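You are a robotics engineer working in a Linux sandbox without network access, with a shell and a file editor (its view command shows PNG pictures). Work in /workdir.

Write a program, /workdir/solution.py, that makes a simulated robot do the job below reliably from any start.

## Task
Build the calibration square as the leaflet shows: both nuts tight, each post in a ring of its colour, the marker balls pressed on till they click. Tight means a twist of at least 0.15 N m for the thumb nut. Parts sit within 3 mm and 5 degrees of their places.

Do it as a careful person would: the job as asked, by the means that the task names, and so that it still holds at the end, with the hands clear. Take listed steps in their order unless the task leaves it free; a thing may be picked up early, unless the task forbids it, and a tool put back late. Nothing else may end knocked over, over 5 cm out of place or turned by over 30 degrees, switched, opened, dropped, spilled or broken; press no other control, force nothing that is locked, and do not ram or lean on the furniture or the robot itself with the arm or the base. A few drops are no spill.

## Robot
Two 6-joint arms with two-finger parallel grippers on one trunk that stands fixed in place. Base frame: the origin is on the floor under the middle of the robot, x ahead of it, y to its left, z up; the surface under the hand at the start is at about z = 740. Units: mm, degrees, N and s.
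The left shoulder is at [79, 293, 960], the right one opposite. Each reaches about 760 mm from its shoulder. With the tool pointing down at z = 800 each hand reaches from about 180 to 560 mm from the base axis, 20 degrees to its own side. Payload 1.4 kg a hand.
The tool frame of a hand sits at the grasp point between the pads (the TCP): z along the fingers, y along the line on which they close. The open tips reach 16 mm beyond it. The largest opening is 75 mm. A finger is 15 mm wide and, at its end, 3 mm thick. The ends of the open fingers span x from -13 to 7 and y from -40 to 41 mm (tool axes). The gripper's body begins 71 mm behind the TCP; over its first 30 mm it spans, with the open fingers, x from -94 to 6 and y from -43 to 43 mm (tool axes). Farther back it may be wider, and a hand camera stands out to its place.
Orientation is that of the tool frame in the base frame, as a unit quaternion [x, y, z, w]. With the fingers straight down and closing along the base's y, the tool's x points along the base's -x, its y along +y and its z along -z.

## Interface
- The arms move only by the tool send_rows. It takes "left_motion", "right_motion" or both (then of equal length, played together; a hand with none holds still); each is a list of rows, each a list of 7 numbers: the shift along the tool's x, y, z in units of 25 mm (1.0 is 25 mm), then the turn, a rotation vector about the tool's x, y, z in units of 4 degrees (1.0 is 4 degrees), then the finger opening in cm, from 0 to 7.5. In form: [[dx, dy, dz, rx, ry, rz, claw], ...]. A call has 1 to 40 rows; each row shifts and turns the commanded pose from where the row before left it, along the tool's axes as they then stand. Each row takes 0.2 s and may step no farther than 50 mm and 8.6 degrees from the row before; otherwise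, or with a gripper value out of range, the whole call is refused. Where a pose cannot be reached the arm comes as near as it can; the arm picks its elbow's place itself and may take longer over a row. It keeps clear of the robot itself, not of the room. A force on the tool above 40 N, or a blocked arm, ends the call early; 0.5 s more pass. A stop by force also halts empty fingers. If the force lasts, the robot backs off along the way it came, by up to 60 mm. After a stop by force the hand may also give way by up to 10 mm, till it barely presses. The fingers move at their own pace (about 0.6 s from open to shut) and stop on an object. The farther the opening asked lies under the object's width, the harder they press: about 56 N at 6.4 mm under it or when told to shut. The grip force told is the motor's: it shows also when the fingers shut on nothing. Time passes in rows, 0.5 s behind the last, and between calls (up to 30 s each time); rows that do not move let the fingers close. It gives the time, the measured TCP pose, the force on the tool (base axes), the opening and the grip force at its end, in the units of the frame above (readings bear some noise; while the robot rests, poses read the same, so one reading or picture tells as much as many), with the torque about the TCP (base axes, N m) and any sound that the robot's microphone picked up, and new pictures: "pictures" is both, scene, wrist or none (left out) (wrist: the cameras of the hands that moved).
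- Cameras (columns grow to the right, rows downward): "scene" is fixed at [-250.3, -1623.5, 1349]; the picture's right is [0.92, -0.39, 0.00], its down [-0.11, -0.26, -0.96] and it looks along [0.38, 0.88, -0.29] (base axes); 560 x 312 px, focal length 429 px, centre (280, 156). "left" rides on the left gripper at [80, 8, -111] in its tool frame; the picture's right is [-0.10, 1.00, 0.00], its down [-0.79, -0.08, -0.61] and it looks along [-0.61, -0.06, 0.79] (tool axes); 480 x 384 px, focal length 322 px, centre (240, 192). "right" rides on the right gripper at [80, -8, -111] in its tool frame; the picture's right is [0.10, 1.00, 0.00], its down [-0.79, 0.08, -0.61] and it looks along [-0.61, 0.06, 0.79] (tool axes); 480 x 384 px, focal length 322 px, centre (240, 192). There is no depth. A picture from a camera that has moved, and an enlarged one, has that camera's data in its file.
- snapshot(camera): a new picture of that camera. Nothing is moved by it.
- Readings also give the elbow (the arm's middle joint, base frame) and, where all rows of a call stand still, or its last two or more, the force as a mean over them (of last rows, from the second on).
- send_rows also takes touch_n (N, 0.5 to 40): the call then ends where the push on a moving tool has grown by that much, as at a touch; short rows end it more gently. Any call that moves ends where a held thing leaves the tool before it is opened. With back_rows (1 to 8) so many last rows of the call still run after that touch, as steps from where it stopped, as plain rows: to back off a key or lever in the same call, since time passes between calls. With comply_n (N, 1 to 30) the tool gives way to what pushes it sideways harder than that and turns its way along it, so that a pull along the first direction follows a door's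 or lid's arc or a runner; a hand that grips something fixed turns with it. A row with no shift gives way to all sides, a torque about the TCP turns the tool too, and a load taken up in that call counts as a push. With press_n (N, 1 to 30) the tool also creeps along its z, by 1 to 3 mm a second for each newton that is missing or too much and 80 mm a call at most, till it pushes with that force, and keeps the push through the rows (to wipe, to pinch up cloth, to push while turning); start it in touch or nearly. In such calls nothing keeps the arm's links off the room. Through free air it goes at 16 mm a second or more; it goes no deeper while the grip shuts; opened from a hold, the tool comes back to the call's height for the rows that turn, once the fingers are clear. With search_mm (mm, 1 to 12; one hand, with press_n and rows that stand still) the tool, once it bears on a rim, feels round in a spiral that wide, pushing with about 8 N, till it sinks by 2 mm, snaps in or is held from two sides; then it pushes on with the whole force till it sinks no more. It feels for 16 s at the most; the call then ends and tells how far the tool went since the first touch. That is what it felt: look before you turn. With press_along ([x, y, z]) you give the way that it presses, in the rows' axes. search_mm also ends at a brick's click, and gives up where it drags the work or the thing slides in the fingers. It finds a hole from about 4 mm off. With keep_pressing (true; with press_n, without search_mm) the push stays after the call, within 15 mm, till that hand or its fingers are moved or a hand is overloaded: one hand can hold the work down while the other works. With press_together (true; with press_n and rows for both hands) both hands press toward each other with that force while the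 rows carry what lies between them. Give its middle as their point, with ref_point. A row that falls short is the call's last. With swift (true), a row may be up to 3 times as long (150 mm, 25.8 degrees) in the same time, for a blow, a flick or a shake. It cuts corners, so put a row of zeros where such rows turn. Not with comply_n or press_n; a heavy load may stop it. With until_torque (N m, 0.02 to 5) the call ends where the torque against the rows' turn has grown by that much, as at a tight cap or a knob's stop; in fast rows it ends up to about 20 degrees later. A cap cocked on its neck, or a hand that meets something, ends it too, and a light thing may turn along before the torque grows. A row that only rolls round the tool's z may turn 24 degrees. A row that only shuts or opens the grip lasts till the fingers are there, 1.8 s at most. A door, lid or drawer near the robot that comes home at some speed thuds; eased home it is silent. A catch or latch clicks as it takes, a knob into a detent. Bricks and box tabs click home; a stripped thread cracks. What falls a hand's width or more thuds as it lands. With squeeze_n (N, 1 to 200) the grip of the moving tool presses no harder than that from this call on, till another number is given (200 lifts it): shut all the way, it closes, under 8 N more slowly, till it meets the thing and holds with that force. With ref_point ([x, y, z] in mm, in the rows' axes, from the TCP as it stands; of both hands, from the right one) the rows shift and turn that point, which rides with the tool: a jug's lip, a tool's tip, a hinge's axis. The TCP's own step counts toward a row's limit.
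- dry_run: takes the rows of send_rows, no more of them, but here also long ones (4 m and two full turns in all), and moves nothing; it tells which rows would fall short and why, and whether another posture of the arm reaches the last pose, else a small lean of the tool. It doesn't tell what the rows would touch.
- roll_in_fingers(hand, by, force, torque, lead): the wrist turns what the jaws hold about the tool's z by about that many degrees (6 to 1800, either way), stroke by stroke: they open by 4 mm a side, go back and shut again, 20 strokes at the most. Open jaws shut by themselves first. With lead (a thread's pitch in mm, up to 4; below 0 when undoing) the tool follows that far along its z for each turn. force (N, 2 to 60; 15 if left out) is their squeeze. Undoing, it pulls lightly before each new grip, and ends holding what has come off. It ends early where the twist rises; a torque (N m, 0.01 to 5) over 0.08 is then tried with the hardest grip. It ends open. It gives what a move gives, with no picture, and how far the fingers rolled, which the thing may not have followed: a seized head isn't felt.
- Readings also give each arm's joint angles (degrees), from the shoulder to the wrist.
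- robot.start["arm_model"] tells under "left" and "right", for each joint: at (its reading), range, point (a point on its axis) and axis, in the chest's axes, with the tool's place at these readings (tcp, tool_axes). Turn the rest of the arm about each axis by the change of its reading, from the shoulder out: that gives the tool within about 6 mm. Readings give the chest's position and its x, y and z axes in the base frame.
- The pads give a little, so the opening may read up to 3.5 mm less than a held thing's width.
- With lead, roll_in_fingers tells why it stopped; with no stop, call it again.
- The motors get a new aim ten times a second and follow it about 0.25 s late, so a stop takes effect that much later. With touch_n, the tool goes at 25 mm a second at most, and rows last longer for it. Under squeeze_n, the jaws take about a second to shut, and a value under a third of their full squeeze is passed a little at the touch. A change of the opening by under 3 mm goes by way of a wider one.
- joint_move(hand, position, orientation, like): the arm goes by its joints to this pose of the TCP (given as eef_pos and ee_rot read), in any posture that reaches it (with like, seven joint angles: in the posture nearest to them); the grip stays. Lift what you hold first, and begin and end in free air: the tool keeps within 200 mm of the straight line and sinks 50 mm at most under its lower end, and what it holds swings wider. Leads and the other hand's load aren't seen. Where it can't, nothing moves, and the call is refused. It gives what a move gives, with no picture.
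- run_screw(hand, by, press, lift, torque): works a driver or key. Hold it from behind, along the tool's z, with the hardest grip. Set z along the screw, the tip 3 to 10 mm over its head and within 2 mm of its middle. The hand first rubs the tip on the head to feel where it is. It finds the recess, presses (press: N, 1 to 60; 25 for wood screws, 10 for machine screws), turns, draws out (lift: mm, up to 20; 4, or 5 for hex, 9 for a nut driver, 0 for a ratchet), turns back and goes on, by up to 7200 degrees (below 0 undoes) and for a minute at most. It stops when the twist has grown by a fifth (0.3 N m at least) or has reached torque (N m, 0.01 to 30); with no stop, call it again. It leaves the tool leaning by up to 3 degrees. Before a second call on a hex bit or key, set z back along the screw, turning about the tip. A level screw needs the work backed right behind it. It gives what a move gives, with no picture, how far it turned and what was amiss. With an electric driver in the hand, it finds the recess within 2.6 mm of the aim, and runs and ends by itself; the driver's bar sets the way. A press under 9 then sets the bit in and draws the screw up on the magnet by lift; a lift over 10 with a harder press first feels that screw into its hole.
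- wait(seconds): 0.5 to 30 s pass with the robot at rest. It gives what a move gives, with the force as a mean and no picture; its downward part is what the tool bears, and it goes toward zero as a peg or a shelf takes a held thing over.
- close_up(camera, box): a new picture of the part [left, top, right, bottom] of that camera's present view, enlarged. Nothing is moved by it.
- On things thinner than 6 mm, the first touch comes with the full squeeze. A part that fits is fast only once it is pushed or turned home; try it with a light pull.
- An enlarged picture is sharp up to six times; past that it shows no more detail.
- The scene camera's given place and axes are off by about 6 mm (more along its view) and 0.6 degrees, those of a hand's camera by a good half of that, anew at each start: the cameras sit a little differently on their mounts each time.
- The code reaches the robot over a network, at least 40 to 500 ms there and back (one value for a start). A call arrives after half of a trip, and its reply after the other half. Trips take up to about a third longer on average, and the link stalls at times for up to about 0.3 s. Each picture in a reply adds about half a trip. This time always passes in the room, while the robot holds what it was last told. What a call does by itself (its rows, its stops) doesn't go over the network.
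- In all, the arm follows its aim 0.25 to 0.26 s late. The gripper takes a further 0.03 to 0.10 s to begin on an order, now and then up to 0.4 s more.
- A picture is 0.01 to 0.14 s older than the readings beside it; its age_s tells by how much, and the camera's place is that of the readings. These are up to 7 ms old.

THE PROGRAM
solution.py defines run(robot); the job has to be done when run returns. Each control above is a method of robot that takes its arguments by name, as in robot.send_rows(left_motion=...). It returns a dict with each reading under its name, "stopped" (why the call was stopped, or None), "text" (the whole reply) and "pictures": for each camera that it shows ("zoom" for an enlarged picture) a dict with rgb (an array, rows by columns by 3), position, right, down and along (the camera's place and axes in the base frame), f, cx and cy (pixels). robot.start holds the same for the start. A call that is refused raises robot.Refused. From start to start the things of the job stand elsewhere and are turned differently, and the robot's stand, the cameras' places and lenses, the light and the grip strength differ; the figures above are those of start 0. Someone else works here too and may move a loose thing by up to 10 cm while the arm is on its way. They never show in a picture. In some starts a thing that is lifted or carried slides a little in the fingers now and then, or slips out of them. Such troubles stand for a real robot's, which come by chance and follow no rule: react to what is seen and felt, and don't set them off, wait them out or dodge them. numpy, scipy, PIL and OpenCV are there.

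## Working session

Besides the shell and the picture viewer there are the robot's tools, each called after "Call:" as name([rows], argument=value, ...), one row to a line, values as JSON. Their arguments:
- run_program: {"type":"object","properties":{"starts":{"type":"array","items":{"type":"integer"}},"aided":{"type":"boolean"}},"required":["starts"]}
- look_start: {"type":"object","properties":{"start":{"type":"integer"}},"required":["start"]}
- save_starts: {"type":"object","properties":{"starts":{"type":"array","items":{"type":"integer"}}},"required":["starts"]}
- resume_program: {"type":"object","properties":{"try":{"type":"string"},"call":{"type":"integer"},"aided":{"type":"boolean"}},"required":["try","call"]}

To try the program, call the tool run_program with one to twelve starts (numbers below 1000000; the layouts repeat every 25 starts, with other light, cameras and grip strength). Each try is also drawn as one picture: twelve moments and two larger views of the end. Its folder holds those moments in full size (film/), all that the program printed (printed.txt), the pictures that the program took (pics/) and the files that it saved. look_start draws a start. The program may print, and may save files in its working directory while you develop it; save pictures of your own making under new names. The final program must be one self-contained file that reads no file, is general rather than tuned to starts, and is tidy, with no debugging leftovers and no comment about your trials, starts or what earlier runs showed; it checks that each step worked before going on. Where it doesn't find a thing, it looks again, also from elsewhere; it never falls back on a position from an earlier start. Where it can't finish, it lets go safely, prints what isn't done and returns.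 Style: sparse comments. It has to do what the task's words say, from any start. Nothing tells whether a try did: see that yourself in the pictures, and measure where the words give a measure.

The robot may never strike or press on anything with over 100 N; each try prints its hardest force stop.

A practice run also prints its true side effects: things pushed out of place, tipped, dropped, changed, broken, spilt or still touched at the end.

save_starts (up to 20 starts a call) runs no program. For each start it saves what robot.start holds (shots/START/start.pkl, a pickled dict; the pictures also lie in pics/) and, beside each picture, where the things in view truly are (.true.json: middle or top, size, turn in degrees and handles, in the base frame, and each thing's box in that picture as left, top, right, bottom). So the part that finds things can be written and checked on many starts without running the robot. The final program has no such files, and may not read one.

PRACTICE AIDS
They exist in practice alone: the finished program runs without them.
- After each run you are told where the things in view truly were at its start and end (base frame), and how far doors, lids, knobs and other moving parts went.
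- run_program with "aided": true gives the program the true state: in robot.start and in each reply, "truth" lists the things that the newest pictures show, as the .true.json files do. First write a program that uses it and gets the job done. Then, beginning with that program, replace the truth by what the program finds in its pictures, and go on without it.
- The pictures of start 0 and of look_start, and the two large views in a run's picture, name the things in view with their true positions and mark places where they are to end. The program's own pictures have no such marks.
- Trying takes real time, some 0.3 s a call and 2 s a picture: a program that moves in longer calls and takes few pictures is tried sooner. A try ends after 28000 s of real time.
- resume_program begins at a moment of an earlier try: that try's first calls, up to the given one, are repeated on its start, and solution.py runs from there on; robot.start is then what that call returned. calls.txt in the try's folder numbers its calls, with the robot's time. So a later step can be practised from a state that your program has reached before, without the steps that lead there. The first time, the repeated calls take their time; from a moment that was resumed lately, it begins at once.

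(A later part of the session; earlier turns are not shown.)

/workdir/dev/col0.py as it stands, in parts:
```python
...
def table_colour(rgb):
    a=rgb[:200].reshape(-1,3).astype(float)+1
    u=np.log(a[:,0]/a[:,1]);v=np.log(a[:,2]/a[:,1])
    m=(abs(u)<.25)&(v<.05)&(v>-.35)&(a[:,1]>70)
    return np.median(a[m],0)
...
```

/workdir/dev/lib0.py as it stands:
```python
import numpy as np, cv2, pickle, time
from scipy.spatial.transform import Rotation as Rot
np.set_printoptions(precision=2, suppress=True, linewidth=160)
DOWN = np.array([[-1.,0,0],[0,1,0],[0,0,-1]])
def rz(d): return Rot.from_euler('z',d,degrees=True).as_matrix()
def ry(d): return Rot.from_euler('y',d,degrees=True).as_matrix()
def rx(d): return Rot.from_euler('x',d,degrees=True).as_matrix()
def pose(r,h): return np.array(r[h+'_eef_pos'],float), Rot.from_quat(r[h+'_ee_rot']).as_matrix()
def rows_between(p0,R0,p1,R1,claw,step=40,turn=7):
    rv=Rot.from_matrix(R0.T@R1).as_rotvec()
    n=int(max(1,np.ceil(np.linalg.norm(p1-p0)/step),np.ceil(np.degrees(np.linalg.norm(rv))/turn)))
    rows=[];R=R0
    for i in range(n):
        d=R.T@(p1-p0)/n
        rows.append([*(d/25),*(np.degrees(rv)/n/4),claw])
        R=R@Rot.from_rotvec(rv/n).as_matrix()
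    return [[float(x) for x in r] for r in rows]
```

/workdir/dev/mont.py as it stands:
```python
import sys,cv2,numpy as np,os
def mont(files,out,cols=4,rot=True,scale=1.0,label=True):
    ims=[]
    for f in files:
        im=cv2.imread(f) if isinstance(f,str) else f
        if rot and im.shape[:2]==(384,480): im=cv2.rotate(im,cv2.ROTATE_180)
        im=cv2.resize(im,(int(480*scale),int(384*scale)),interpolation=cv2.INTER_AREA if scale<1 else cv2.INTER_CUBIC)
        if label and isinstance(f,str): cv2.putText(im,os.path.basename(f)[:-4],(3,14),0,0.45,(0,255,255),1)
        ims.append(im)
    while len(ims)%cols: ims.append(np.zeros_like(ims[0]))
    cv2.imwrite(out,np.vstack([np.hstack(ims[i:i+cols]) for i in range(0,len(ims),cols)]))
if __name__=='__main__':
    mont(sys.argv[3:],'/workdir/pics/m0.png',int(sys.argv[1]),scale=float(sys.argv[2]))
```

```bash
cd /workdir; cat > dev/ba0.py <<'E'
import sys;sys.path.insert(0,'/workdir/dev')
from lib0 import *
from col0 import table_colour
from scipy.optimize import least_squares
def camR(p): 
    u,s,v=np.linalg.svd(np.array([p['right'],p['down'],p['along']]).T);return u@v
def feats(rgb,t):
    n=cv2.GaussianBlur(rgb.astype(np.float32),(0,0),.6)+2
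    n/=t+2
    R,G,B=n[...,0],n[...,1],n[...,2]
    M={'red':(R>1.6*G)&(R>1.6*B)&(R>.3),'blue':(B>1.6*G)&(B>2*R)&(B>.4),'gold':(G>1.6*B)&(R>1.05*G)&(R<1.5*G)&(R>.35),'green':(G>1.15*R)&(G>1.7*B)&(G>.3)}
    out=[]
    for k,m in M.items():
        cs,hi=cv2.findContours(m.astype(np.uint8),cv2.RETR_CCOMP,cv2.CHAIN_APPROX_NONE)
        for i,c in enumerate(cs):
            if hi[0][i][3]>=0 or cv2.contourArea(c)<60: continue
            kids=[j for j in range(len(cs)) if hi[0][j][3]==i and cv2.contourArea(cs[j])>5]
            if not kids: continue
            j=max(kids,key=lambda j:cv2.contourArea(cs[j]))
            mo=cv2.moments(cs[j]);ch=np.array([mo['m10'],mo['m01']])/mo['m00']
            mo2=cv2.moments(c);co=np.array([mo2['m10'],mo2['m01']])/mo2['m00']
            x,y,w,h=cv2.boundingRect(c)
            if x<2 or y<2 or x+w>478 or y+h>382: continue
            v=G[int(ch[1]+.5),int(ch[0]+.5)]
            if k=='green':
                if v>.8: out.append(('green',ch+.5))
                continue
            e=cv2.fitEllipse(c);ar=np.pi*e[1][0]*e[1][1]/4
            if abs(ar/mo2['m00']-1)>.04: continue
            if np.linalg.norm(ch-co)<.06*max(w,h) and mo['m00']/mo2['m00']>.12: out.append((k,(ch*.7+co*.3)+.5))
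    m=(B>1.09*R)&(B>.75)
    m=cv2.morphologyEx(m.astype(np.uint8),cv2.MORPH_OPEN,np.ones((3,3)))
    cs,_=cv2.findContours(m,cv2.RETR_EXTERNAL,cv2.CHAIN_APPROX_NONE)
    for c in cs:
        a=cv2.contourArea(c)
        if 80<a<2500:
            e=cv2.fitEllipse(c)
            if abs(np.pi*e[1][0]*e[1][1]/4/a-1)<.03 and e[1][0]/e[1][1]>.72: out.append(('ball',np.array(e[0])+.5))
    return out
def marks(truth):
    L=[]
    for x in truth:
        c=np.array(x['centre']);n=x['name'];a=np.radians(x.get('yaw',0));u=np.array([np.cos(a),np.sin(a),0]);v=np.array([-u[1],u[0],0]);z=np.array([0,0,1.])
        if n=='marker ball': L.append(('ball',c+3.5*z))
        if n=='spirit level': L.append(('green',c+9*z))
        if n=='long arm': L+=[('red',c-52*u+10*z),('blue',c+58*u+10*z),('red',c+110*u+10*z)]
        if n=='short arm': L+=[('blue',c-22*u+10*z),('gold',c+83*u+10*z)]
        if n=='corner piece': L+=[('gold',c-28*u-28*v+4*z)]
    return L
def prj(C,R,f,P):
    d=(P-C)@R;return d[...,:2]/d[...,2:]*f+[240,192]
if __name__=='__main__':
  for s in map(int,sys.argv[1:]):
    log=pickle.load(open(f'runs/005_start{s}/log.pkl','rb'))
    T={}
    for h,c,r in log:
        for x in r['truth']: T[tuple(x['centre'])]=x
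    L=marks(T.values());LP=np.array([l[1] for l in L])
    V=[]
    for h,c,r in log[1:]:
        if h not in r['pictures']: continue
        p=r['pictures'][h];F=feats(p['rgb'],table_colour(log[0][2]['pictures'][h]['rgb']))
        C,R=p['position'],camR(p)
        if len(F)<3: continue
        best=None
        for k,uv in F:
            for i,l in enumerate(L):
                if l[0]!=k: continue
                a=R@np.r_[(uv-[240,192])/p['f'],1];b=l[1]-C;a/=np.linalg.norm(a);b/=np.linalg.norm(b)
                if a@b<np.cos(np.radians(8)): continue
                R1=Rot.from_rotvec(np.cross(a,b)).as_matrix()@R
                q=prj(C,R1,p['f'],LP);pr=[]
                for k2,uv2 in F:
                    d=np.array([np.linalg.norm(q[j]-uv2) if L[j][0]==k2 else 1e9 for j in range(len(L))])
                    if d.min()<22: pr.append((d.argmin(),uv2,d.min()))
                sc=sum(25-x[2] for x in pr)
                if best is None or sc>best[0]: best=(sc,pr)
        if best and len(best[1])>=4: V.append((h,r,C,R,p['f'],[x[0] for x in best[1]],np.array([x[1] for x in best[1]])))
    def res(x):
        P=LP.copy();d=x[:len(L)*3].reshape(-1,3);P+=d
        o=[(d/[[.5,.5,.1] if l[0] in('ball','green') else [5,5,.1] for l in L]).ravel()]
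        for i,(h,r,C,R,f,ii,uv) in enumerate(V):
            e=x[len(L)*3+6*i:][:6]
            o+=[(prj(C+e[:3],Rot.from_rotvec(np.radians(e[3:])).as_matrix()@R,f,P[ii])-uv).ravel()/.4,e/[15,15,15,6,6,6]]
        return np.concatenate(o)
    so=least_squares(res,np.zeros(len(L)*3+6*len(V)));so=least_squares(res,so.x,loss='soft_l1');x=so.x
    cov=np.linalg.inv(so.jac.T@so.jac);sd=np.sqrt(np.diag(cov))
    print('start',s,'rms',np.sqrt(np.mean(so.fun**2)));print([(l[0],d.round(1).tolist()[:2]) for l,d in zip(L,x[:len(L)*3].reshape(-1,3)) if l[0] not in('ball','green')])
    for i,(h,r,C,R,f,ii,uv) in enumerate(V):
        k=len(L)*3+6*i;e=x[k:k+6]
        if sd[k+3:k+6].max()>.6: continue
        p1,R1=pose(r,h);dR=Rot.from_rotvec(np.radians(e[3:])).as_matrix()
        print(h[0],len(ii),np.array(r[h+'_joint angles'])[[0,1,3,4,5,6]].round(0),'cam',e[:3].round(1),'tcp',(C+e[:3]+dR@(p1-C)-p1).round(1),'rot',e[3:].round(1),'tool',(R1.T@e[3:]).round(1),sd[k+3:k+6].max().round(1))
E
python3 dev/ba0.py 0 3
```

```text
start 0 rms 0.7533280457138851
[('gold', [0.6, -0.3]), ('red', [-0.6, -3.5]), ('blue', [1.0, 1.4]), ('red', [1.8, 3.4]), ('blue', [1.4, 0.5]), ('gold', [-3.3, -0.9])]
l 8 [ 59.  29.  74.  72.  99. -10.] cam [ 8.  -0.9 -2.8] tcp [ 0.8 -1.4 -4.9] rot [ 1.6  0.  -5.3] tool [-0.2  0.6  5.5] 0.3
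l 5 [ 20.  32.  74.  61.  97. -12.] cam [5.6 2.4 1.4] tcp [ 0.1 -2.9 -1.2] rot [ 1.7  0.8 -5.3] tool [-0.   0.7  5.6] 0.6
l 7 [ 38.  48.  48.  79.  97. -50.] cam [ 8.5 -3.9 -1.9] tcp [ 0.7 -2.  -3.9] rot [ 1.4  0.6 -5.1] tool [0.3 0.6 5.3] 0.5
l 4 [  8.  42.  57.  87.  86. -20.] cam [ 4.1  1.9 -3.3] tcp [-0.1 -3.9 -2.4] rot [-0.5 -0.4 -5.4] tool [-0.2 -0.1  5.4] 0.6
l 6 [19. 41. 52. 85. 84. -5.] cam [ 3.2  1.6 -3.4] tcp [-1.  -4.4 -2.9] rot [ 0.2 -0.6 -5.4] tool [-0.3  0.1  5.5] 0.4
l 5 [60. 29. 85. 58. 90. -6.] cam [ 6.3 -2.2 -3.9] tcp [-0.2 -2.2 -5.8] rot [ 1.5 -0.9 -5.2] tool [-0.8  0.9  5.4] 0.4
l 4 [27. 28. 92. 49. 86. 15.] cam [ 0.6  3.1 -3.2] tcp [-1.8 -3.  -2.8] rot [ 1.4 -0.9 -5.3] tool [-0.6  0.   5.5] 0.5
l 6 [46. 26. 94. 69. 98. 75.] cam [-3.3  4.  -5.1] tcp [ 0.4 -2.2 -5.2] rot [ 0.4  0.3 -5.2] tool [-0.1 -0.8  5.1] 0.3
l 7 [33. 32. 90. 66. 84. 15.] cam [ 2.1  3.3 -4.3] tcp [ 0.4 -2.3 -3.4] rot [-0.3 -0.7 -5.1] tool [-0.7 -0.5  5.1] 0.3
l 4 [ 19.   9. 119.  47.  91.  12.] cam [ 0.3  3.2 -2.6] tcp [-1.4 -3.6 -2.6] rot [ 0.8 -0.2 -5.4] tool [-0.3 -0.1  5.4] 0.5
l 6 [59. 41. 60. 84. 92.  5.] cam [ 5.6  1.  -5.9] tcp [ 0.2 -1.9 -6.1] rot [ 0.2 -0.1 -5.3] tool [-0.7 -0.1  5.2] 0.4
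r 4 [-15. -12. 136.  51.  82.   4.] cam [ 1.5  6.3 -3.3] tcp [ 3.7  5.1 -1.2] rot [ 0.1 -1.3 -0.9] tool [-0.5 -1.3  0.8] 0.3
r 6 [ 41.  22.  98.  55. 106.  42.] cam [-1.   8.4 -3.7] tcp [ 0.1  8.3 -2.3] rot [ 1.3 -0.8 -1.1] tool [-1.  -0.6  1.5] 0.3
r 7 [ 30.  44.  71.  74.  85. -28.] cam [-5.7  2.6 -4.6] tcp [-2.5  4.  -3.2] rot [ 0.9 -0.8 -1.2] tool [ 0.1 -1.4  1. ] 0.4
r 5 [  8.  22.  94.  67.  90. -46.] cam [-6.8  1.6 -7.1] tcp [-3.3  3.4 -4.7] rot [ 1.3 -1.2 -0.9] tool [ 0.2 -1.8  0.8] 0.5
r 7 [ 29.   0. 109.  61.  92.  51.] cam [ 0.3  7.2 -2.6] tcp [ 2.1  6.8 -0.8] rot [ 0.9 -1.3 -1.2] tool [-1.2 -1.   1.3] 0.3
r 4 [ 36.   5. 115.  58.  99.   5.] cam [-5.9  6.7 -5.2] tcp [-3.3  8.  -2.9] rot [ 1.4 -1.1 -0.9] tool [-0.6 -1.4  1.2] 0.4
start 3 rms 0.29569804463419497
[('gold', [-0.7, 0.5]), ('red', [-1.2, -2.4]), ('blue', [-0.6, 3.1]), ('red', [-0.1, 5.1]), ('blue', [0.6, 0.3]), ('gold', [-4.4, 0.7])]
l 7 [ 18.   1. 121.  47.  91.  11.] cam [ 3.8 -4.3  7. ] tcp [0.4 5.  1.9] rot [1.6 2.7 3.9] tool [-2.   2.8 -3.6] 0.3
l 6 [  8.  41.  59.  85.  87. -20.] cam [ 2.7 -6.8  9.2] tcp [0.1 0.8 5. ] rot [2.1 2.6 3.4] tool [-0.4  3.  -3.7] 0.5
l 4 [ 30.   2. 119.  60.  88.  49.] cam [ 8.3 -3.8  2.4] tcp [3.9 6.6 1.6] rot [3.  1.6 3.4] tool [-3.3  0.4 -3.5] 0.5
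l 5 [10. 16. 93. 68. 88. -2.] cam [ 3.9 -6.1  8.1] tcp [-0.2  1.6  3.3] rot [1.5 3.  3.5] tool [-1.   3.1 -3.6] 0.5
l 6 [28. 28. 92. 49. 86. 16.] cam [ 3.3 -3.4  7.7] tcp [0.8 6.4 1.9] rot [2.5 2.7 3.5] tool [-2.4  2.8 -3.5] 0.4
l 5 [26. 20. 94. 62. 99. -4.] cam [ 3.1 -4.5  6.7] tcp [0.8 3.9 2.8] rot [1.9 2.1 3.4] tool [-0.8  3.3 -2.8] 0.5
l 4 [33. 32. 90. 65. 84. 16.] cam [ 7.2 -3.   7.4] tcp [5.8 7.7 4.4] rot [3.5 1.4 3.4] tool [-2.4  2.1 -4. ] 0.5
l 6 [ 19.   9. 120.  47.  91.  12.] cam [ 3.9 -5.6  6.9] tcp [0.6 3.6 2.9] rot [2.1 2.3 3.5] tool [-2.1  2.6 -3.4] 0.4
r 5 [ 41.  22.  98.  54. 105.  41.] cam [ 2.4  6.  -2.9] tcp [5.7 4.4 1.3] rot [-1.3 -2.2  0.2] tool [ 1.2 -2.2 -0.2] 0.4
r 4 [ 48.  41.  64.  60.  92. -18.] cam [-5.  10.4 -3.2] tcp [-0.7  9.3 -1.9] rot [-0.6 -2.7 -0.1] tool [ 2.7 -0.6 -0.5] 0.4
r 5 [ 29.   0. 108.  62.  92.  52.] cam [ 2.1  6.  -1.5] tcp [5.5 2.2 2.8] rot [-2.  -2.1 -0.3] tool [ 1.1 -2.7 -0.1] 0.5
```

```bash
cd /workdir; cat dev/lib0.py > solution.py; cat >> solution.py <<'E'
def proj(pic,P):
    d=np.array(P,float)-pic['position']
    z=d@pic['along']
    return np.array([pic['cx']+pic['f']*(d@pic['right'])/z,pic['cy']+pic['f']*(d@pic['down'])/z])
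def run(robot):
    r=robot.start
    log=[('start',None,r)]
    C={h:pose(r,h) for h in('left','right')}
    def go(h,p,R,pics='none',claw=7.5,tag=None,**kw):
        p=np.array(p,float)
        rows=rows_between(*C[h],p,R,claw)
        r=robot.send_rows(**{h+'_motion':rows},pictures=pics,**kw)
        C[h]=(p,R)
        log.append((tag or h,(p,R),r))
        if r['stopped'] or [k for k in r if 'reach' in k]: print(r['text'])
        return r
    def zoom(h,box):
        r=robot.close_up(camera=h,box=box);log.append(('zoom',box,r))
    go('right',(300,-250,950),DOWN)
    go('right',(380,-130,900),rz(80)@ry(-50)@DOWN)
    for yaw,claw in ((0,7.5),(-90,7.5),(-90,2),(-45,2)):
        go('left',(380,90,860),rz(yaw)@DOWN,'wrist',claw)
        r=robot.snapshot(camera='right');log.append(('snap',None,r))
        zoom('right',[160,0,400,192])
    go('right',(300,-300,950),DOWN)
    p=np.array([400.,150,850]);R=rz(-20)@DOWN
    go('left',p,R)
    for ax in range(3):
        for sg,n in((1,10),(-1,20),(1,10)):
            for i in range(n):
                p=p+np.eye(3)[ax]*sg*1.0
                go('left',p,R,tag='step')
    for i in range(3):
        r=robot.wait(seconds=2);log.append(('wait',(p,R),r))
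    for cl in (7.5,4,2,0):
        go('left',p,R,'none',cl);go('left',p,R,'wrist',cl);zoom('left',[140,100,340,260])
    p=np.array([420.,190,790]);go('left',p,R,claw=0)
    r=go('left',p-[0,0,60],R,claw=0,touch_n=5,tag='touch');print(r['text'])
    for i in range(2):
        r=robot.send_rows(left_motion=[[0,0,0,0,0,0,0]]*2);print(r['text']);log.append(('still',None,r))
    for i in range(8):
        r=robot.send_rows(left_motion=[[0,0,2/25,0,0,0,0]]);print(r['left_eef_pos'],r['left_ft_force'],r['stopped']);log.append(('push',None,r))
    r=robot.send_rows(left_motion=[[0,0,-1,0,0,0,0]]*2);print(r['text'])
    pickle.dump(log,open('log.pkl','wb'))
E
```

```text
(no output)
```

Call:
run_program(starts=[0])

```text
start 0: the program ran to its end; ended at 142 s after 164 calls; force stops 0; side effects: none; picture: runs/006_start0/film.png
truly, at the start (base frame, mm): corner piece middle [492.0, 277.0, 756.0], turned 17.0 degrees; long arm middle [500.0, 22.0, 750.0], turned -102.0 degrees; short arm middle [341.0, -32.0, 750.0], turned 16.0 degrees; spirit level middle [265.0, 81.0, 749.0], turned 169.0 degrees; spirit level middle [393.0, 75.0, 749.0], turned 126.0 degrees; tall gold post middle [517.0, -332.0, 786.0], turned -92.0 degrees; short red post middle [277.0, -243.0, 759.0], turned -102.0 degrees; medium blue post middle [471.0, -376.0, 775.0], turned -92.0 degrees; short red post middle [462.0, -218.0, 759.0], turned 11.0 degrees; tall gold post middle [516.0, -377.0, 786.0], turned -92.0 degrees; thumb nut middle [356.0, 304.0, 747.0], turned -133.0 degrees; thumb nut middle [337.0, 100.0, 747.0], turned -24.0 degrees; marker ball middle [342.0, -501.0, 754.0], turned 94.0 degrees; marker ball middle [531.0, -142.0, 754.0], turned 34.0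 degrees; marker ball middle [304.0, -189.0, 754.0], turned -112.0 degrees; marker ball middle [493.0, -454.0, 754.0], turned 28.0 degrees
truly, at the end (base frame, mm): corner piece middle [492.0, 277.0, 756.0], turned 17.0 degrees; long arm middle [500.0, 22.0, 750.0], turned -102.0 degrees; short arm middle [341.0, -32.0, 750.0], turned 16.0 degrees; spirit level middle [265.0, 81.0, 749.0], turned 169.0 degrees; spirit level middle [393.0, 75.0, 749.0], turned 126.0 degrees; tall gold post middle [517.0, -332.0, 786.0], turned -92.0 degrees; short red post middle [277.0, -243.0, 759.0], turned -102.0 degrees; medium blue post middle [471.0, -376.0, 775.0], turned -92.0 degrees; short red post middle [462.0, -218.0, 759.0], turned 11.0 degrees; medium blue post middle [519.0, -287.0, 775.0], turned -92.0 degrees; tall gold post middle [516.0, -377.0, 786.0], turned -92.0 degrees; thumb nut middle [337.0, 100.0, 747.0], turned -24.0 degrees; marker ball middle [342.0, -501.0, 754.0], turned 94.0 degrees; marker ball middle [531.0, -142.0, 754.0], turned 34.0 degrees; marker ball middle [335.0, -135.0, 754.0], turned 72.0 degrees; marker ball middle [304.0, -189.0, 754.0], turned -112.0 degrees
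rce: 43.4
left_joint angles: [17.6, 46.8, 0.0, 91.9, 41.0, 90.0, -2.1]
left_elbow: [263.1, 236.7, 1142.6]
right_eef_pos: [300.0, -298.6, 951.3]
right_ee_rot: [-0.003, 1.0, 0.002, 0.002]
right_ft_force: [-0.2, -0.5, 0.2]
right_mean force: [0.24, -0.03, -0.03]
right_moment: [-0.01, -0.02, -0.02]
right_width: 75.3
right_grasp_force: 0.1
right_joint angles: [0.3, 2.7, 0.0, 108.3, 68.8, 89.8, -0.1]
right_elbow: [96.7, -302.6, 1221.5]
left joints allow a turn about the tool's z of: [120.0, -120.0]
chest position: [0.0, -0.0, 959.9]
chest axes: [[1.0, 0.0, 0.0], [0.0, 1.0, 0.0], [0.0, 0.0, 1.0]]
time_s: 134.5
left_eef_pos: [419.5, 187.2, 755.9]
left_ee_rot: [0.171, 0.985, -0.001, 0.003]
left_ft_force: [-0.2, 0.3, 0.0]
left_mean force: [-0.24, -0.21, 0.06]
left_moment: [0.0, 0.01, 0.01]
left_width: 0.0
left_grasp_force: 43.0
left_joint angles: [17.6, 46.8, 0.0, 91.9, 41.0, 90.0, -2.1]
left_elbow: [263.1, 236.7, 1142.6]
right_eef_pos: [300.0, -298.6, 951.3]
right_ee_rot: [-0.003, 1.0, 0.002, 0.002]
right_ft_force: [0.7, 0.2, 0.2]
right_mean force: [0.16, 0.16, -0.09]
right_moment: [0.0, 0.01, 0.0]
right_width: 75.3
right_grasp_force: 0.1
right_joint angles: [0.3, 2.7, 0.0, 108.3, 68.8, 89.8, -0.1]
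right_elbow: [96.7, -302.6, 1221.5]
left joints allow a turn about the tool's z of: [120.0, -120.0]
chest position: [0.0, -0.0, 959.9]
chest axes: [[1.0, 0.0, 0.0], [0.0, 1.0, 0.0], [0.0, 0.0, 1.0]]
[419.7, 186.9, 755.7] [-1.6, 0.3, 0.6] None
[419.6, 186.7, 755.6] [-2.8, 1.4, 2.7] None
[419.8, 187.1, 755.6] [0.3, -1.4, 2.7] None
[419.8, 187.1, 755.5] [-1.0, -0.2, 3.9] None
[419.8, 187.0, 755.3] [-1.1, 0.5, 4.7] None
[419.8, 187.0, 755.3] [-0.9, 0.3, 4.8] None
[420.0, 187.2, 755.3] [-2.1, 1.1, 6.4] None
[419.9, 187.0, 755.1] [-2.0, 0.4, 6.8] None
time_s: 141.9
left_eef_pos: [416.0, 190.0, 781.3]
left_ee_rot: [0.171, 0.985, 0.0, -0.006]
left_ft_force: [-0.2, -0.3, -1.4]
left_moment: [0.0, -0.04, 0.03]
left_width: 0.0
left_grasp_force: 42.8
left_joint angles: [17.4, 43.9, 0.0, 90.7, 46.1, 90.0, -2.3]
left_elbow: [253.6, 240.4, 1148.4]
right_eef_pos: [299.9, -298.6, 951.3]
right_ee_rot: [-0.003, 1.0, 0.002, 0.002]
right_ft_force: [-0.6, -0.4, 0.4]
right_moment: [0.0, -0.01, 0.02]
right_width: 75.3
right_grasp_force: 0.0
right_joint angles: [0.3, 2.7, 0.0, 108.3, 68.8, 89.8, -0.1]
right_elbow: [96.7, -302.6, 1221.5]
left joints allow a turn about the tool's z of: [120.0, -120.0]
chest position: [0.0, -0.0, 959.9]
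chest axes: [[1.0, 0.0, 0.0], [0.0, 1.0, 0.0], [0.0, 0.0, 1.0]]
```

```bash
cd /workdir; head -22 runs/006_start0/printed.txt | grep -v right_; python3 - <<'E'
import sys,glob;sys.path.insert(0,'/workdir/dev')
from lib0 import *
from mont import mont
log=pickle.load(open('runs/006_start0/log.pkl','rb'))
i=0
for t,c,r in log:
    if t in('step','wait'):
        p,R=pose(r,'left')
        if i%3==0 or t=='wait': print(t,c[0],p,(p-c[0]).round(1),np.array(r['left_joint angles'])[[0,1,3,4,5,6]],r['left_ft_force'])
        i+=1
z=sorted(glob.glob('/workdir/runs/006_start0/pics/*.png'))[3:]
print(len(z))
mont([z[i] for i in (1,4,7,10,2,5,8,11,13,15,17,19)],'/workdir/pics/m0.png')
E
```

```text
time_s: 132.5
left_eef_pos: [419.5, 187.2, 756.0]
left_ee_rot: [0.171, 0.985, -0.001, 0.003]
left_ft_force: [-0.3, -1.1, 0.2]
left_moment: [0.02, 0.01, 0.02]
left_width: 0.0
left_grasp_force: 43.3
left_joint angles: [17.6, 46.8, 0.0, 91.9, 41.0, 90.0, -2.1]
left_elbow: [263.1, 236.7, 1142.6]
left joints allow a turn about the tool's z of: [120.0, -120.0]
chest position: [0.0, -0.0, 959.9]
chest axes: [[1.0, 0.0, 0.0], [0.0, 1.0, 0.0], [0.0, 0.0, 1.0]]
stopped in row 2 (left hand): the force on the tool changed by as much as was asked; the commanded pose now lies on the row's line, as far along as the tool got
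time_s: 132.5
step [401. 150. 850.] [396.8 151.2 845.8] [-4.2  1.2 -4.2] [23.4 36.9 86.7 57.3 89.9  3.2] [-4.3, 1.1, -1.2]
step [404. 150. 850.] [401.8 149.  849.9] [-2.2 -1.  -0.1] [23.4 36.9 85.5 57.5 89.9  3.2] [-3.1, 1.2, 0.2]
step [407. 150. 850.] [404.7 148.2 851.6] [-2.3 -1.8  1.6] [23.4 37.1 84.8 57.7 89.9  3.2] [-3.0, 0.6, -0.6]
step [410. 150. 850.] [408.2 147.4 851.7] [-1.8 -2.6  1.7] [23.3 37.9 83.4 58.4 89.9  3.2] [-5.1, 0.9, 0.0]
step [407. 150. 850.] [405.7 148.2 850. ] [-1.3 -1.8  0. ] [23.3 37.8 84.  58.3 89.9  3.2] [1.2, -1.6, -0.2]
step [404. 150. 850.] [402.  150.  847.4] [-2.   0.  -2.6] [23.3 37.8 84.8 58.1 89.9  3.2] [3.2, -1.6, -0.5]
step [401. 150. 850.] [399.3 151.  846.8] [-1.7  1.  -3.2] [23.3 37.3 85.8 57.7 89.9  3.2] [3.7, -1.5, 0.5]
step [398. 150. 850.] [396.5 150.8 846.3] [-1.5  0.8 -3.7] [23.5 36.8 86.7 57.3 89.9  3.4] [2.9, -2.1, -0.7]
step [395. 150. 850.] [394.9 150.9 847.1] [-0.1  0.9 -2.9] [23.5 36.4 87.3 57.1 89.9  3.5] [3.2, -0.2, 0.3]
step [392. 150. 850.] [392.7 151.2 846.8] [ 0.7  1.2 -3.2] [23.6 36.  87.9 56.9 89.9  3.6] [2.6, -1.2, -0.9]
step [391. 150. 850.] [389.8 151.6 847.4] [-1.2  1.6 -2.6] [23.7 35.5 88.7 56.8 89.9  3.9] [-1.9, 1.0, -0.7]
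step [394. 150. 850.] [390.8 151.8 847.9] [-3.2  1.8 -2.1] [23.6 35.5 88.6 56.7 89.9  3.8] [-1.6, 0.1, -0.5]
step [397. 150. 850.] [395.7 150.1 850.9] [-1.3  0.1  0.9] [23.6 35.5 87.7 56.8 89.9  3.8] [-2.5, 1.3, -0.8]
step [400. 150. 850.] [399.5 148.8 851.8] [-0.5 -1.2  1.8] [23.5 36.1 86.4 57.2 89.9  3.8] [-4.1, 1.6, -0.1]
step [400. 153. 850.] [400.9 151.2 851.8] [ 0.9 -1.8  1.8] [23.1 36.1 86.4 57.1 89.9  3.3] [-0.8, 0.4, 0.7]
step [400. 156. 850.] [400.2 153.3 850.8] [ 0.2 -2.7  0.8] [22.9 36.  86.8 57.1 89.9  3.1] [0.2, -1.0, 0.7]
step [400. 159. 850.] [401.  156.2 850.9] [ 1.  -2.8  0.9] [22.5 36.  86.7 57.1 89.9  2.7] [-0.4, -1.3, 0.1]
step [400. 158. 850.] [401.  156.6 850.8] [ 1.  -1.4  0.8] [22.5 36.  86.8 57.1 89.9  2.6] [0.5, -0.7, 0.1]
step [400. 155. 850.] [399.9 155.5 850.3] [-0.1  0.5  0.3] [22.7 36.1 86.9 57.2 89.9  2.7] [-1.2, 0.8, -0.2]
step [400. 152. 850.] [400.4 154.2 850.9] [0.4 2.2 0.9] [22.8 36.1 86.7 57.2 89.9  2.8] [-1.6, 1.5, 0.4]
step [400. 149. 850.] [399.2 151.2 851.2] [-0.8  2.2  1.2] [23.2 36.1 86.7 57.2 89.9  3.3] [-2.8, 0.6, -0.8]
step [400. 146. 850.] [399.4 147.2 852.1] [-0.6  1.2  2.1] [23.7 36.1 86.2 57.3 89.9  3.8] [-2.0, 1.6, 0.0]
step [400. 143. 850.] [400.1 144.9 852.3] [0.1 1.9 2.3] [24.  36.4 85.8 57.5 89.9  4.1] [-3.2, 1.9, -0.2]
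step [400. 140. 850.] [399.7 143.2 851.8] [-0.3  3.2  1.8] [24.2 36.5 85.7 57.4 89.9  4.3] [-2.6, 1.1, -0.3]
step [400. 143. 850.] [399.8 143.8 851.9] [-0.2  0.8  1.9] [24.1 36.5 85.7 57.5 89.9  4.3] [-3.3, 1.5, -0.4]
step [400. 146. 850.] [400.3 145.2 852.1] [ 0.3 -0.8  2.1] [23.9 36.5 85.7 57.5 89.9  4.2] [0.0, -1.0, 1.3]
step [400. 149. 850.] [400.9 147.  852.1] [ 0.9 -2.   2.1] [23.7 36.5 85.7 57.5 89.9  3.9] [0.7, -0.3, 0.2]
step [400. 150. 852.] [400.8 148.1 852.1] [ 0.8 -1.9  0.1] [23.5 36.5 85.7 57.6 89.9  3.7] [0.8, -1.2, 0.6]
step [400. 150. 855.] [398.7 149.2 852.7] [-1.3 -0.8 -2.3] [23.5 36.5 85.7 58.2 89.9  3.7] [-1.2, 0.0, -0.6]
step [400. 150. 858.] [397.2 149.4 853. ] [-2.8 -0.6 -5. ] [23.6 36.4 85.7 58.6 89.9  3.7] [0.0, 0.0, -0.4]
step [400. 150. 859.] [398.1 149.6 855.8] [-1.9 -0.4 -3.2] [23.5 36.4 85.1 59.2 89.9  3.7] [0.6, -1.4, -0.6]
step [400. 150. 856.] [398.9 149.3 854.6] [-1.1 -0.7 -1.4] [23.5 36.4 85.3 58.7 89.9  3.7] [1.5, -0.6, -0.2]
step [400. 150. 853.] [399.9 148.  854.5] [-0.1 -2.   1.5] [23.6 36.4 85.3 58.4 89.9  3.7] [3.6, -1.5, -0.2]
step [400. 150. 850.] [400.3 148.9 851.9] [ 0.3 -1.1  1.9] [23.5 36.5 85.8 57.7 89.9  3.7] [-0.1, 0.9, 0.3]
step [400. 150. 847.] [400.6 148.7 850.2] [ 0.6 -1.3  3.2] [23.5 36.5 86.2 57.2 89.9  3.7] [0.6, -0.4, 0.1]
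step [400. 150. 844.] [401.  148.6 847.5] [ 1.  -1.4  3.5] [23.4 36.5 86.7 56.3 89.9  3.6] [-0.5, -1.2, 1.0]
step [400. 150. 841.] [400.7 148.5 846.7] [ 0.7 -1.5  5.7] [23.5 36.5 86.9 56.1 89.9  3.6] [0.3, 0.2, 0.9]
step [400. 150. 842.] [401.  148.7 845.5] [ 1.  -1.3  3.5] [23.5 36.7 86.9 55.9 89.9  3.6] [-0.3, -0.8, -0.3]
step [400. 150. 845.] [400.3 149.  845.6] [ 0.3 -1.   0.6] [23.5 36.7 86.9 56.2 89.9  3.6] [-0.3, 0.0, -0.2]
step [400. 150. 848.] [398.2 149.9 846.1] [-1.8 -0.1 -1.9] [23.4 36.7 86.9 56.7 89.9  3.6] [-1.1, 0.6, -0.1]
wait [400. 150. 850.] [399.2 149.5 847.1] [-0.8 -0.5 -2.9] [23.4 36.7 86.7 56.8 89.9  3.6] [-1.2, -0.5, -1.2]
wait [400. 150. 850.] [399.3 149.5 847.2] [-0.7 -0.5 -2.8] [23.4 36.7 86.6 56.8 89.9  3.6] [-1.5, 1.4, -0.3]
wait [400. 150. 850.] [399.4 149.5 847.3] [-0.6 -0.5 -2.7] [23.4 36.7 86.6 56.8 89.9  3.6] [-2.4, 1.9, -0.5]
20
```

View /workdir/pics/m0.png

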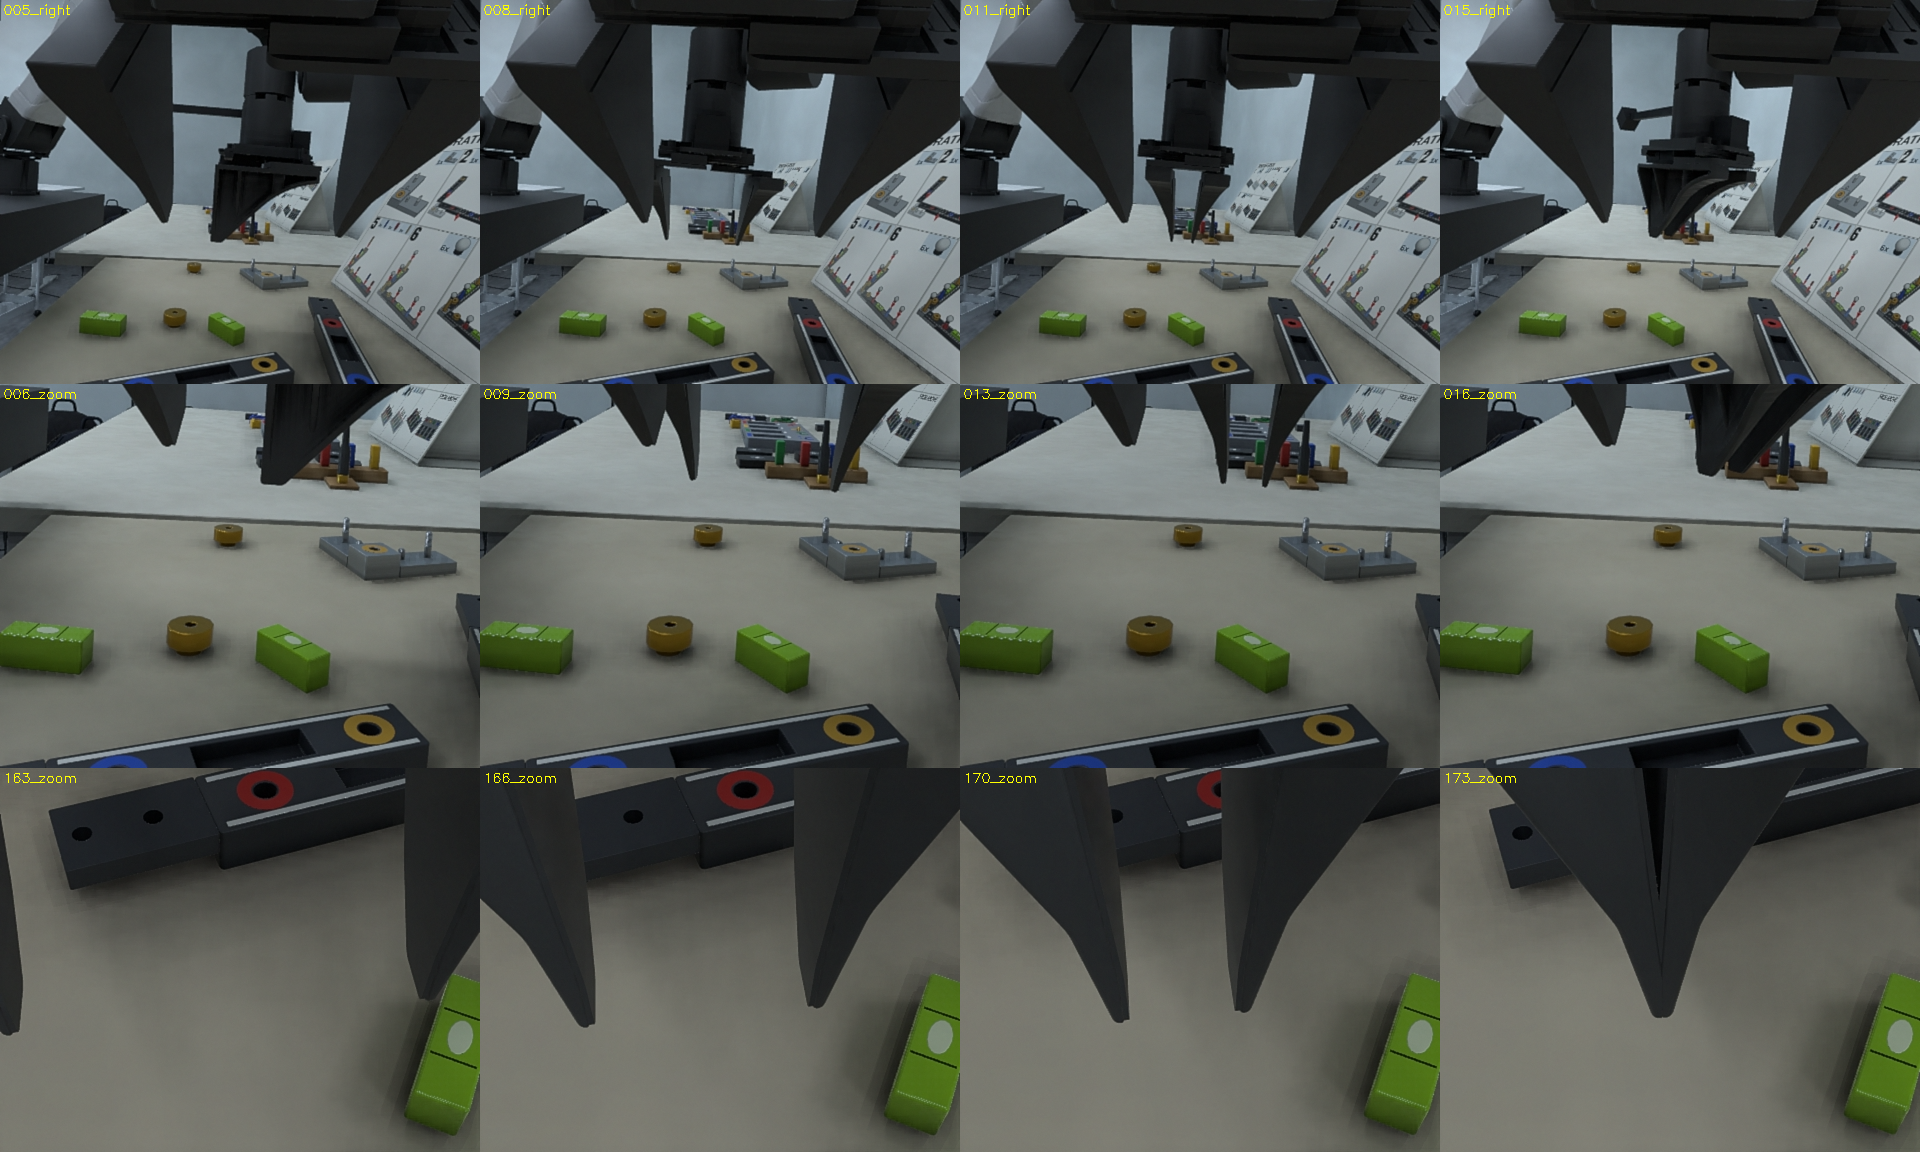

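```bash
cd /workdir; cat > dev/kin.py <<'E'
import numpy as np, cv2, pickle, time
from scipy.spatial.transform import Rotation as Rot
np.set_printoptions(precision=2, suppress=True, linewidth=170)
DOWN = np.diag([-1., 1, -1])
def rx(a): c,s=np.cos(np.radians(a)),np.sin(np.radians(a)); return np.array([[1,0,0],[0,c,-s],[0,s,c]])
def ry(a): c,s=np.cos(np.radians(a)),np.sin(np.radians(a)); return np.array([[c,0,s],[0,1,0],[-s,0,c]])
def rz(a): c,s=np.cos(np.radians(a)),np.sin(np.radians(a)); return np.array([[c,-s,0],[s,c,0],[0,0,1]])
def rvec(R): return np.degrees(cv2.Rodrigues(R)[0].ravel())
def rmat(v): return cv2.Rodrigues(np.radians(np.asarray(v,float)))[0]
def fk(s,q,jac=False):
    R1=rz(q[0]);B=np.array([60.,300*s,960])
    S=B+R1@[20,0,0];E=S+R1@ry(q[1])@[0,0,264];P=E+R1@ry(q[1]+q[2])@[-60,0,245]
    R4=R1@ry(q[1]+q[2]+q[3]);W=P+74*R4[:,2];R=R4@rx(q[4])@rz(q[5]);p=W+R@[44,0,166.3]
    if not jac: return p,R
    A=np.array([[0,0,1],R1[:,1],R1[:,1],R1[:,1],R4[:,0],R[:,2]]);O=np.array([B,S,E,P,W,W])
    return p,R,np.vstack([np.radians(np.cross(A,p-O)).T,A.T]),O
def ik(s,p,R):
    W=p-R@[44,0,166.3]-[60,300*s,960]
    a=np.degrees(np.arctan2(W[1],W[0]));M=rz(-a)@R
    al=-np.degrees(np.arcsin(M[1,2]));ph=np.degrees(np.arctan2(M[0,2],M[2,2]))%360
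    ro=np.degrees(np.arctan2(M[1,0],M[1,1]))
    x=np.hypot(W[0],W[1])-20-74*np.sin(np.radians(ph));z=W[2]-74*np.cos(np.radians(ph))
    L=np.hypot(60,245);c=(x*x+z*z-264**2-L*L)/(2*264*L)
    if abs(c)>1: return None
    e=np.arccos(c);q2=np.degrees(np.arctan2(x,z)-np.arctan2(L*np.sin(e),264+L*np.cos(e)));q3=np.degrees(e+np.arctan2(60,245))
    return np.array([a,q2,q3,ph-q2-q3,al,ro])
def joints(r,h):
    s=1 if h=='left' else -1
    j=r[h+'_joint angles'];return np.array([-s*j[0],j[1],j[3],j[4],-s*(j[5]-90),-s*j[6]])
def pose(r,h): return np.array(r[h+'_eef_pos'],float), Rot.from_quat(r[h+'_ee_rot']).as_matrix()
def readq(r,h):
    s=1 if h=='left' else -1
    q=joints(r,h);p,R,J,_=fk(s,q,True);p1,R1=pose(r,h)
    w=np.r_[[1/.1]*3,[1/.05]*3]
    A=np.vstack([J*w[:,None],np.eye(6)/.035]);b=np.r_[np.r_[p1-p,rvec(R1@R.T)]*w,np.zeros(6)]
    return q+np.linalg.lstsq(A,b,rcond=None)[0]
def camR(p): 
    u,s,v=np.linalg.svd(np.array([p['right'],p['down'],p['along']]).T);return u@v
E
python3 - <<'E'
import sys;sys.path.insert(0,'/workdir/dev')
from kin import *
for st in (0,3,8):
  log=pickle.load(open(f'runs/005_start{st}/log.pkl','rb'))
  for h,s in(('left',1),('right',-1)):
    A=[];b=[];D=[];Q=[];A2=[];b2=[]
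    for t,c,r in log:
        if h in r['pictures']:
            q=readq(r,h);p,R=fk(s,q);pic=r['pictures'][h]
            D.append(np.r_[fk(s,joints(r,h))[0]-pose(r,h)[0],p-pose(r,h)[0]])
            A.append(np.hstack([R,np.eye(3)]));b.append(pic['position']-p)
            Q.append(rvec(R.T@camR(pic)))
    x=np.linalg.lstsq(np.vstack(A),np.hstack(b),rcond=None)[0]
    print(h,x,np.std(np.vstack(A)@x-np.hstack(b)).round(3),'fk',np.mean(D,0)[:3],np.std(D,0),np.mean(Q,0),np.std(Q,0))
log=pickle.load(open('runs/006_start0/log.pkl','rb'))
T=[];E=[];i=0
for t,c,r in log:
    if t in('step','left'):
        q=readq(r,'left');qc=ik(1,*c);p,R,J,_=fk(1,q,True)
        tau=np.degrees(J[:3].T)@r['left_ft_force']/1000+J[3:].T@r['left_moment']
        T.append(tau);E.append(np.radians(qc-q))
        if t=='step' and i<62: 
            if i%2==0: print(qc,q,qc-q,tau)
            i+=1
T=np.array(T);E=np.array(E)
for j in range(6): print(j,np.polyfit(E[:,j],T[:,j],1),np.corrcoef(E[:,j],T[:,j])[0,1].round(2),np.degrees(np.percentile(E[:,j],[2,98])))
E
```

```text
left [  80.42    7.91 -110.78   -0.29    0.24   -0.47] 0.122 fk [-0.    0.04  0.02] [0.2  0.18 0.24 0.04 0.03 0.04] [-28.43 -31.43  91.73] [0.05 0.04 0.04]
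right [  80.44   -7.89 -110.71   -0.27   -1.06    0.28] 0.104 fk [-0.02  0.1   0.06] [0.16 0.23 0.13 0.04 0.05 0.03] [-30.54 -27.77  81.07] [0.07 0.04 0.03]
left [  80.38    7.88 -111.01   -0.05   -0.3    -0.55] 0.138 fk [-0.11 -0.03 -0.03] [0.25 0.23 0.24 0.04 0.04 0.04] [-28.48 -31.32  91.7 ] [0.03 0.03 0.03]
right [  80.39   -7.88 -111.04    0.81    0.39   -0.14] 0.114 fk [-0.   -0.01 -0.02] [0.2  0.2  0.24 0.04 0.04 0.04] [-30.62 -27.68  81.04] [0.03 0.03 0.03]
left [  79.33    7.77 -109.75    0.26   -0.3    -0.8 ] 0.132 fk [0.14 0.01 0.05] [0.26 0.21 0.23 0.05 0.04 0.04] [-28.48 -31.4   91.74] [0.04 0.05 0.04]
right [  80.38   -7.89 -110.98    0.6     0.87   -0.01] 0.134 fk [ 0.04 -0.05  0.06] [0.27 0.21 0.19 0.05 0.05 0.04] [-30.58 -27.77  81.08] [0.05 0.04 0.03]
[-23.35  36.68  85.91  57.41  -0.    -3.35] [-23.4   36.92  86.69  57.29   0.1   -3.21] [ 0.05 -0.24 -0.78  0.12 -0.1  -0.14] [-0.27  0.94  1.68  1.02  0.1  -0.02]
[-23.24  37.08  85.25  57.67  -0.    -3.24] [-23.42  36.89  86.01  57.34   0.1   -3.22] [ 0.18  0.19 -0.76  0.33 -0.1  -0.02] [ 0.23  0.41  1.01  0.71 -0.11  0.05]
[-23.13  37.48  84.58  57.94  -0.    -3.13] [-23.35  36.94  85.08  57.67   0.1   -3.21] [ 0.22  0.54 -0.5   0.27 -0.1   0.07] [-0.2   0.24  0.95  0.74  0.12 -0.06]
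[-23.03  37.88  83.91  58.21  -0.    -3.03] [-23.37  37.08  84.8   57.72   0.07  -3.2 ] [ 0.34  0.8  -0.89  0.49 -0.07  0.18] [-0.25  0.53  1.06  0.68  0.11 -0.02]
[-22.92  38.29  83.23  58.49  -0.    -2.92] [-23.28  37.45  84.18  58.01   0.06  -3.17] [ 0.36  0.84 -0.95  0.47 -0.06  0.25] [-0.04  0.21  1.01  0.8   0.04 -0.01]
[-22.92  38.29  83.23  58.49  -0.    -2.92] [-23.24  37.89  83.4   58.32   0.09  -3.2 ] [ 0.32  0.4  -0.18  0.17 -0.09  0.28] [ 0.01  0.39  0.6   0.31  0.03 -0.01]
[-23.03  37.88  83.91  58.21  -0.    -3.03] [-23.29  37.84  83.98  58.26   0.11  -3.18] [ 0.27  0.05 -0.08 -0.05 -0.11  0.15] [-0.39 -0.13 -0.52 -0.44  0.14 -0.03]
[-23.13  37.48  84.58  57.94  -0.    -3.13] [-23.27  37.82  84.5   58.1    0.1   -3.21] [ 0.14 -0.34  0.08 -0.16 -0.1   0.08] [-0.31 -0.44 -0.95 -0.63  0.14 -0.06]
[-23.24  37.08  85.25  57.67  -0.    -3.24] [-23.3   37.71  85.2   57.89   0.1   -3.22] [ 0.06 -0.63  0.05 -0.22 -0.1  -0.02] [-0.35 -0.32 -1.13 -0.87  0.14  0.02]
[-23.35  36.68  85.91  57.41  -0.    -3.35] [-23.27  37.3   85.81  57.71   0.12  -3.21] [-0.07 -0.61  0.09 -0.3  -0.12 -0.14] [ 0.02 -0.6  -1.36 -0.91 -0.01  0.01]
[-23.46  36.29  86.56  57.15  -0.    -3.46] [-23.35  37.07  86.36  57.37   0.12  -3.24] [-0.11 -0.78  0.2  -0.23 -0.12 -0.22] [-0.28  0.1  -0.85 -0.89  0.17  0.  ]
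[-23.57  35.9   87.21  56.89  -0.    -3.57] [-23.46  36.82  86.73  57.29   0.12  -3.4 ] [-0.11 -0.92  0.49 -0.4  -0.12 -0.16] [ 0.13 -0.06 -0.83 -0.73 -0.05  0.02]
[-23.68  35.5   87.86  56.64  -0.    -3.68] [-23.52  36.37  87.29  57.11   0.13  -3.49] [-0.16 -0.86  0.57 -0.47 -0.13 -0.19] [ 0.38 -0.45 -1.04 -0.71 -0.17  0.07]
[-23.79  35.12  88.49  56.39  -0.    -3.79] [-23.53  36.03  87.92  56.91   0.11  -3.5 ] [-0.26 -0.92  0.58 -0.52 -0.11 -0.29] [-0.02 -0.42 -1.88 -1.53 -0.01  0.01]
[-23.91  34.73  89.13  56.14  -0.    -3.91] [-23.69  35.69  88.39  56.81   0.1   -3.79] [-0.22 -0.96  0.74 -0.67 -0.1  -0.12] [-0.06 -0.37 -1.7  -1.37  0.03  0.02]
[-23.91  34.73  89.13  56.14  -0.    -3.91] [-23.71  35.5   88.69  56.81   0.08  -3.9 ] [-0.19 -0.77  0.44 -0.67 -0.08 -0.  ] [ 0.09  0.47  0.83  0.47 -0.01 -0.03]
[-23.79  35.12  88.49  56.39  -0.    -3.79] [-23.7   35.48  88.69  56.72   0.1   -3.89] [-0.1  -0.36 -0.2  -0.33 -0.1   0.1 ] [-0.06  0.48  0.76  0.43  0.04  0.01]
[-23.68  35.5   87.86  56.64  -0.    -3.68] [-23.63  35.5   88.21  56.72   0.11  -3.81] [-0.05  0.   -0.36 -0.08 -0.11  0.13] [-0.13  0.33  0.78  0.54  0.04 -0.01]
[-23.57  35.9   87.21  56.89  -0.    -3.57] [-23.56  35.49  87.66  56.79   0.1   -3.82] [-0.01  0.41 -0.45  0.11 -0.1   0.25] [ 0.09  0.55  1.03  0.6  -0.02 -0.01]
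[-23.46  36.29  86.56  57.15  -0.    -3.46] [-23.54  35.93  86.63  57.1    0.09  -3.82] [ 0.08  0.36 -0.07  0.05 -0.09  0.36] [-0.03  0.44  1.3   0.97 -0.01 -0.01]
[-23.28  36.4   86.38  57.22  -0.    -3.28] [-23.47  36.08  86.4   57.23   0.08  -3.69] [ 0.2   0.32 -0.03 -0.   -0.08  0.41] [-0.19  0.39  1.09  0.79  0.09 -0.06]
[-23.02  36.23  86.66  57.11  -0.    -3.02] [-23.14  36.08  86.42  57.13   0.09  -3.31] [ 0.12  0.15  0.24 -0.02 -0.09  0.29] [ 0.04 -0.17  0.13  0.23  0.01 -0.02]
[-22.77  36.06  86.93  57.    -0.    -2.77] [-22.95  36.02  86.51  57.1    0.09  -3.18] [ 0.18  0.05  0.42 -0.1  -0.09  0.41] [-0.11 -0.38 -0.49 -0.24  0.04 -0.03]
[-22.51  35.9   87.21  56.9   -0.    -2.51] [-22.73  36.02  86.75  57.13   0.11  -2.91] [ 0.22 -0.12  0.46 -0.23 -0.11  0.4 ] [-0.27 -0.34 -0.33 -0.1   0.1  -0.08]
[-22.25  35.74  87.47  56.79  -0.    -2.25] [-22.5   36.02  86.76  57.12   0.1   -2.7 ] [ 0.25 -0.29  0.72 -0.34 -0.1   0.44] [-0.46 -0.06 -0.07 -0.04  0.22 -0.1 ]
[-22.25  35.74  87.47  56.79  -0.    -2.25] [-22.4   36.01  86.81  57.09   0.1   -2.6 ] [ 0.15 -0.27  0.66 -0.3  -0.1   0.34] [ 0.3  -0.03 -0.02  0.01 -0.14  0.01]
[-22.51  35.9   87.21  56.9   -0.    -2.51] [-22.58  36.01  86.89  57.08   0.11  -2.62] [ 0.07 -0.11  0.31 -0.19 -0.11  0.11] [ 0.   -0.27 -1.13 -0.89 -0.01 -0.02]
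[-22.77  36.06  86.93  57.    -0.    -2.77] [-22.68  36.08  86.86  57.17   0.1   -2.68] [-0.09 -0.01  0.07 -0.17 -0.1  -0.09] [ 0.13  0.22  0.49  0.33 -0.01 -0.01]
[-23.02  36.23  86.66  57.11  -0.    -3.02] [-22.74  36.1   86.67  57.18   0.11  -2.77] [-0.28  0.13 -0.02 -0.07 -0.11 -0.25] [ 0.07  0.36  0.71  0.46 -0.08  0.09]
[-23.28  36.4   86.38  57.22  -0.    -3.28] [-23.02  36.06  86.67  57.18   0.1   -3.1 ] [-0.26  0.34 -0.29  0.04 -0.1  -0.18] [-0.16  0.42  0.91  0.61  0.05  0.02]
[-23.53  36.57  86.09  57.33  -0.    -3.53] [-23.24  36.05  86.67  57.19   0.11  -3.31] [-0.29  0.52 -0.57  0.15 -0.11 -0.22] [-0.26  0.59  1.07  0.64  0.08  0.03]
0 [-18.92  -0.05] -0.32 [-0.4   0.33]
1 [12.47  0.09] 0.3 [-0.93  0.81]
2 [-66.46   0.13] -0.63 [-0.92  0.77]
3 [65.33  0.16] 0.57 [-0.66  0.48]
4 [37.98  0.09] 0.16 [-0.15 -0.07]
5 [-7.5   0.01] -0.67 [-0.35  0.47]
```

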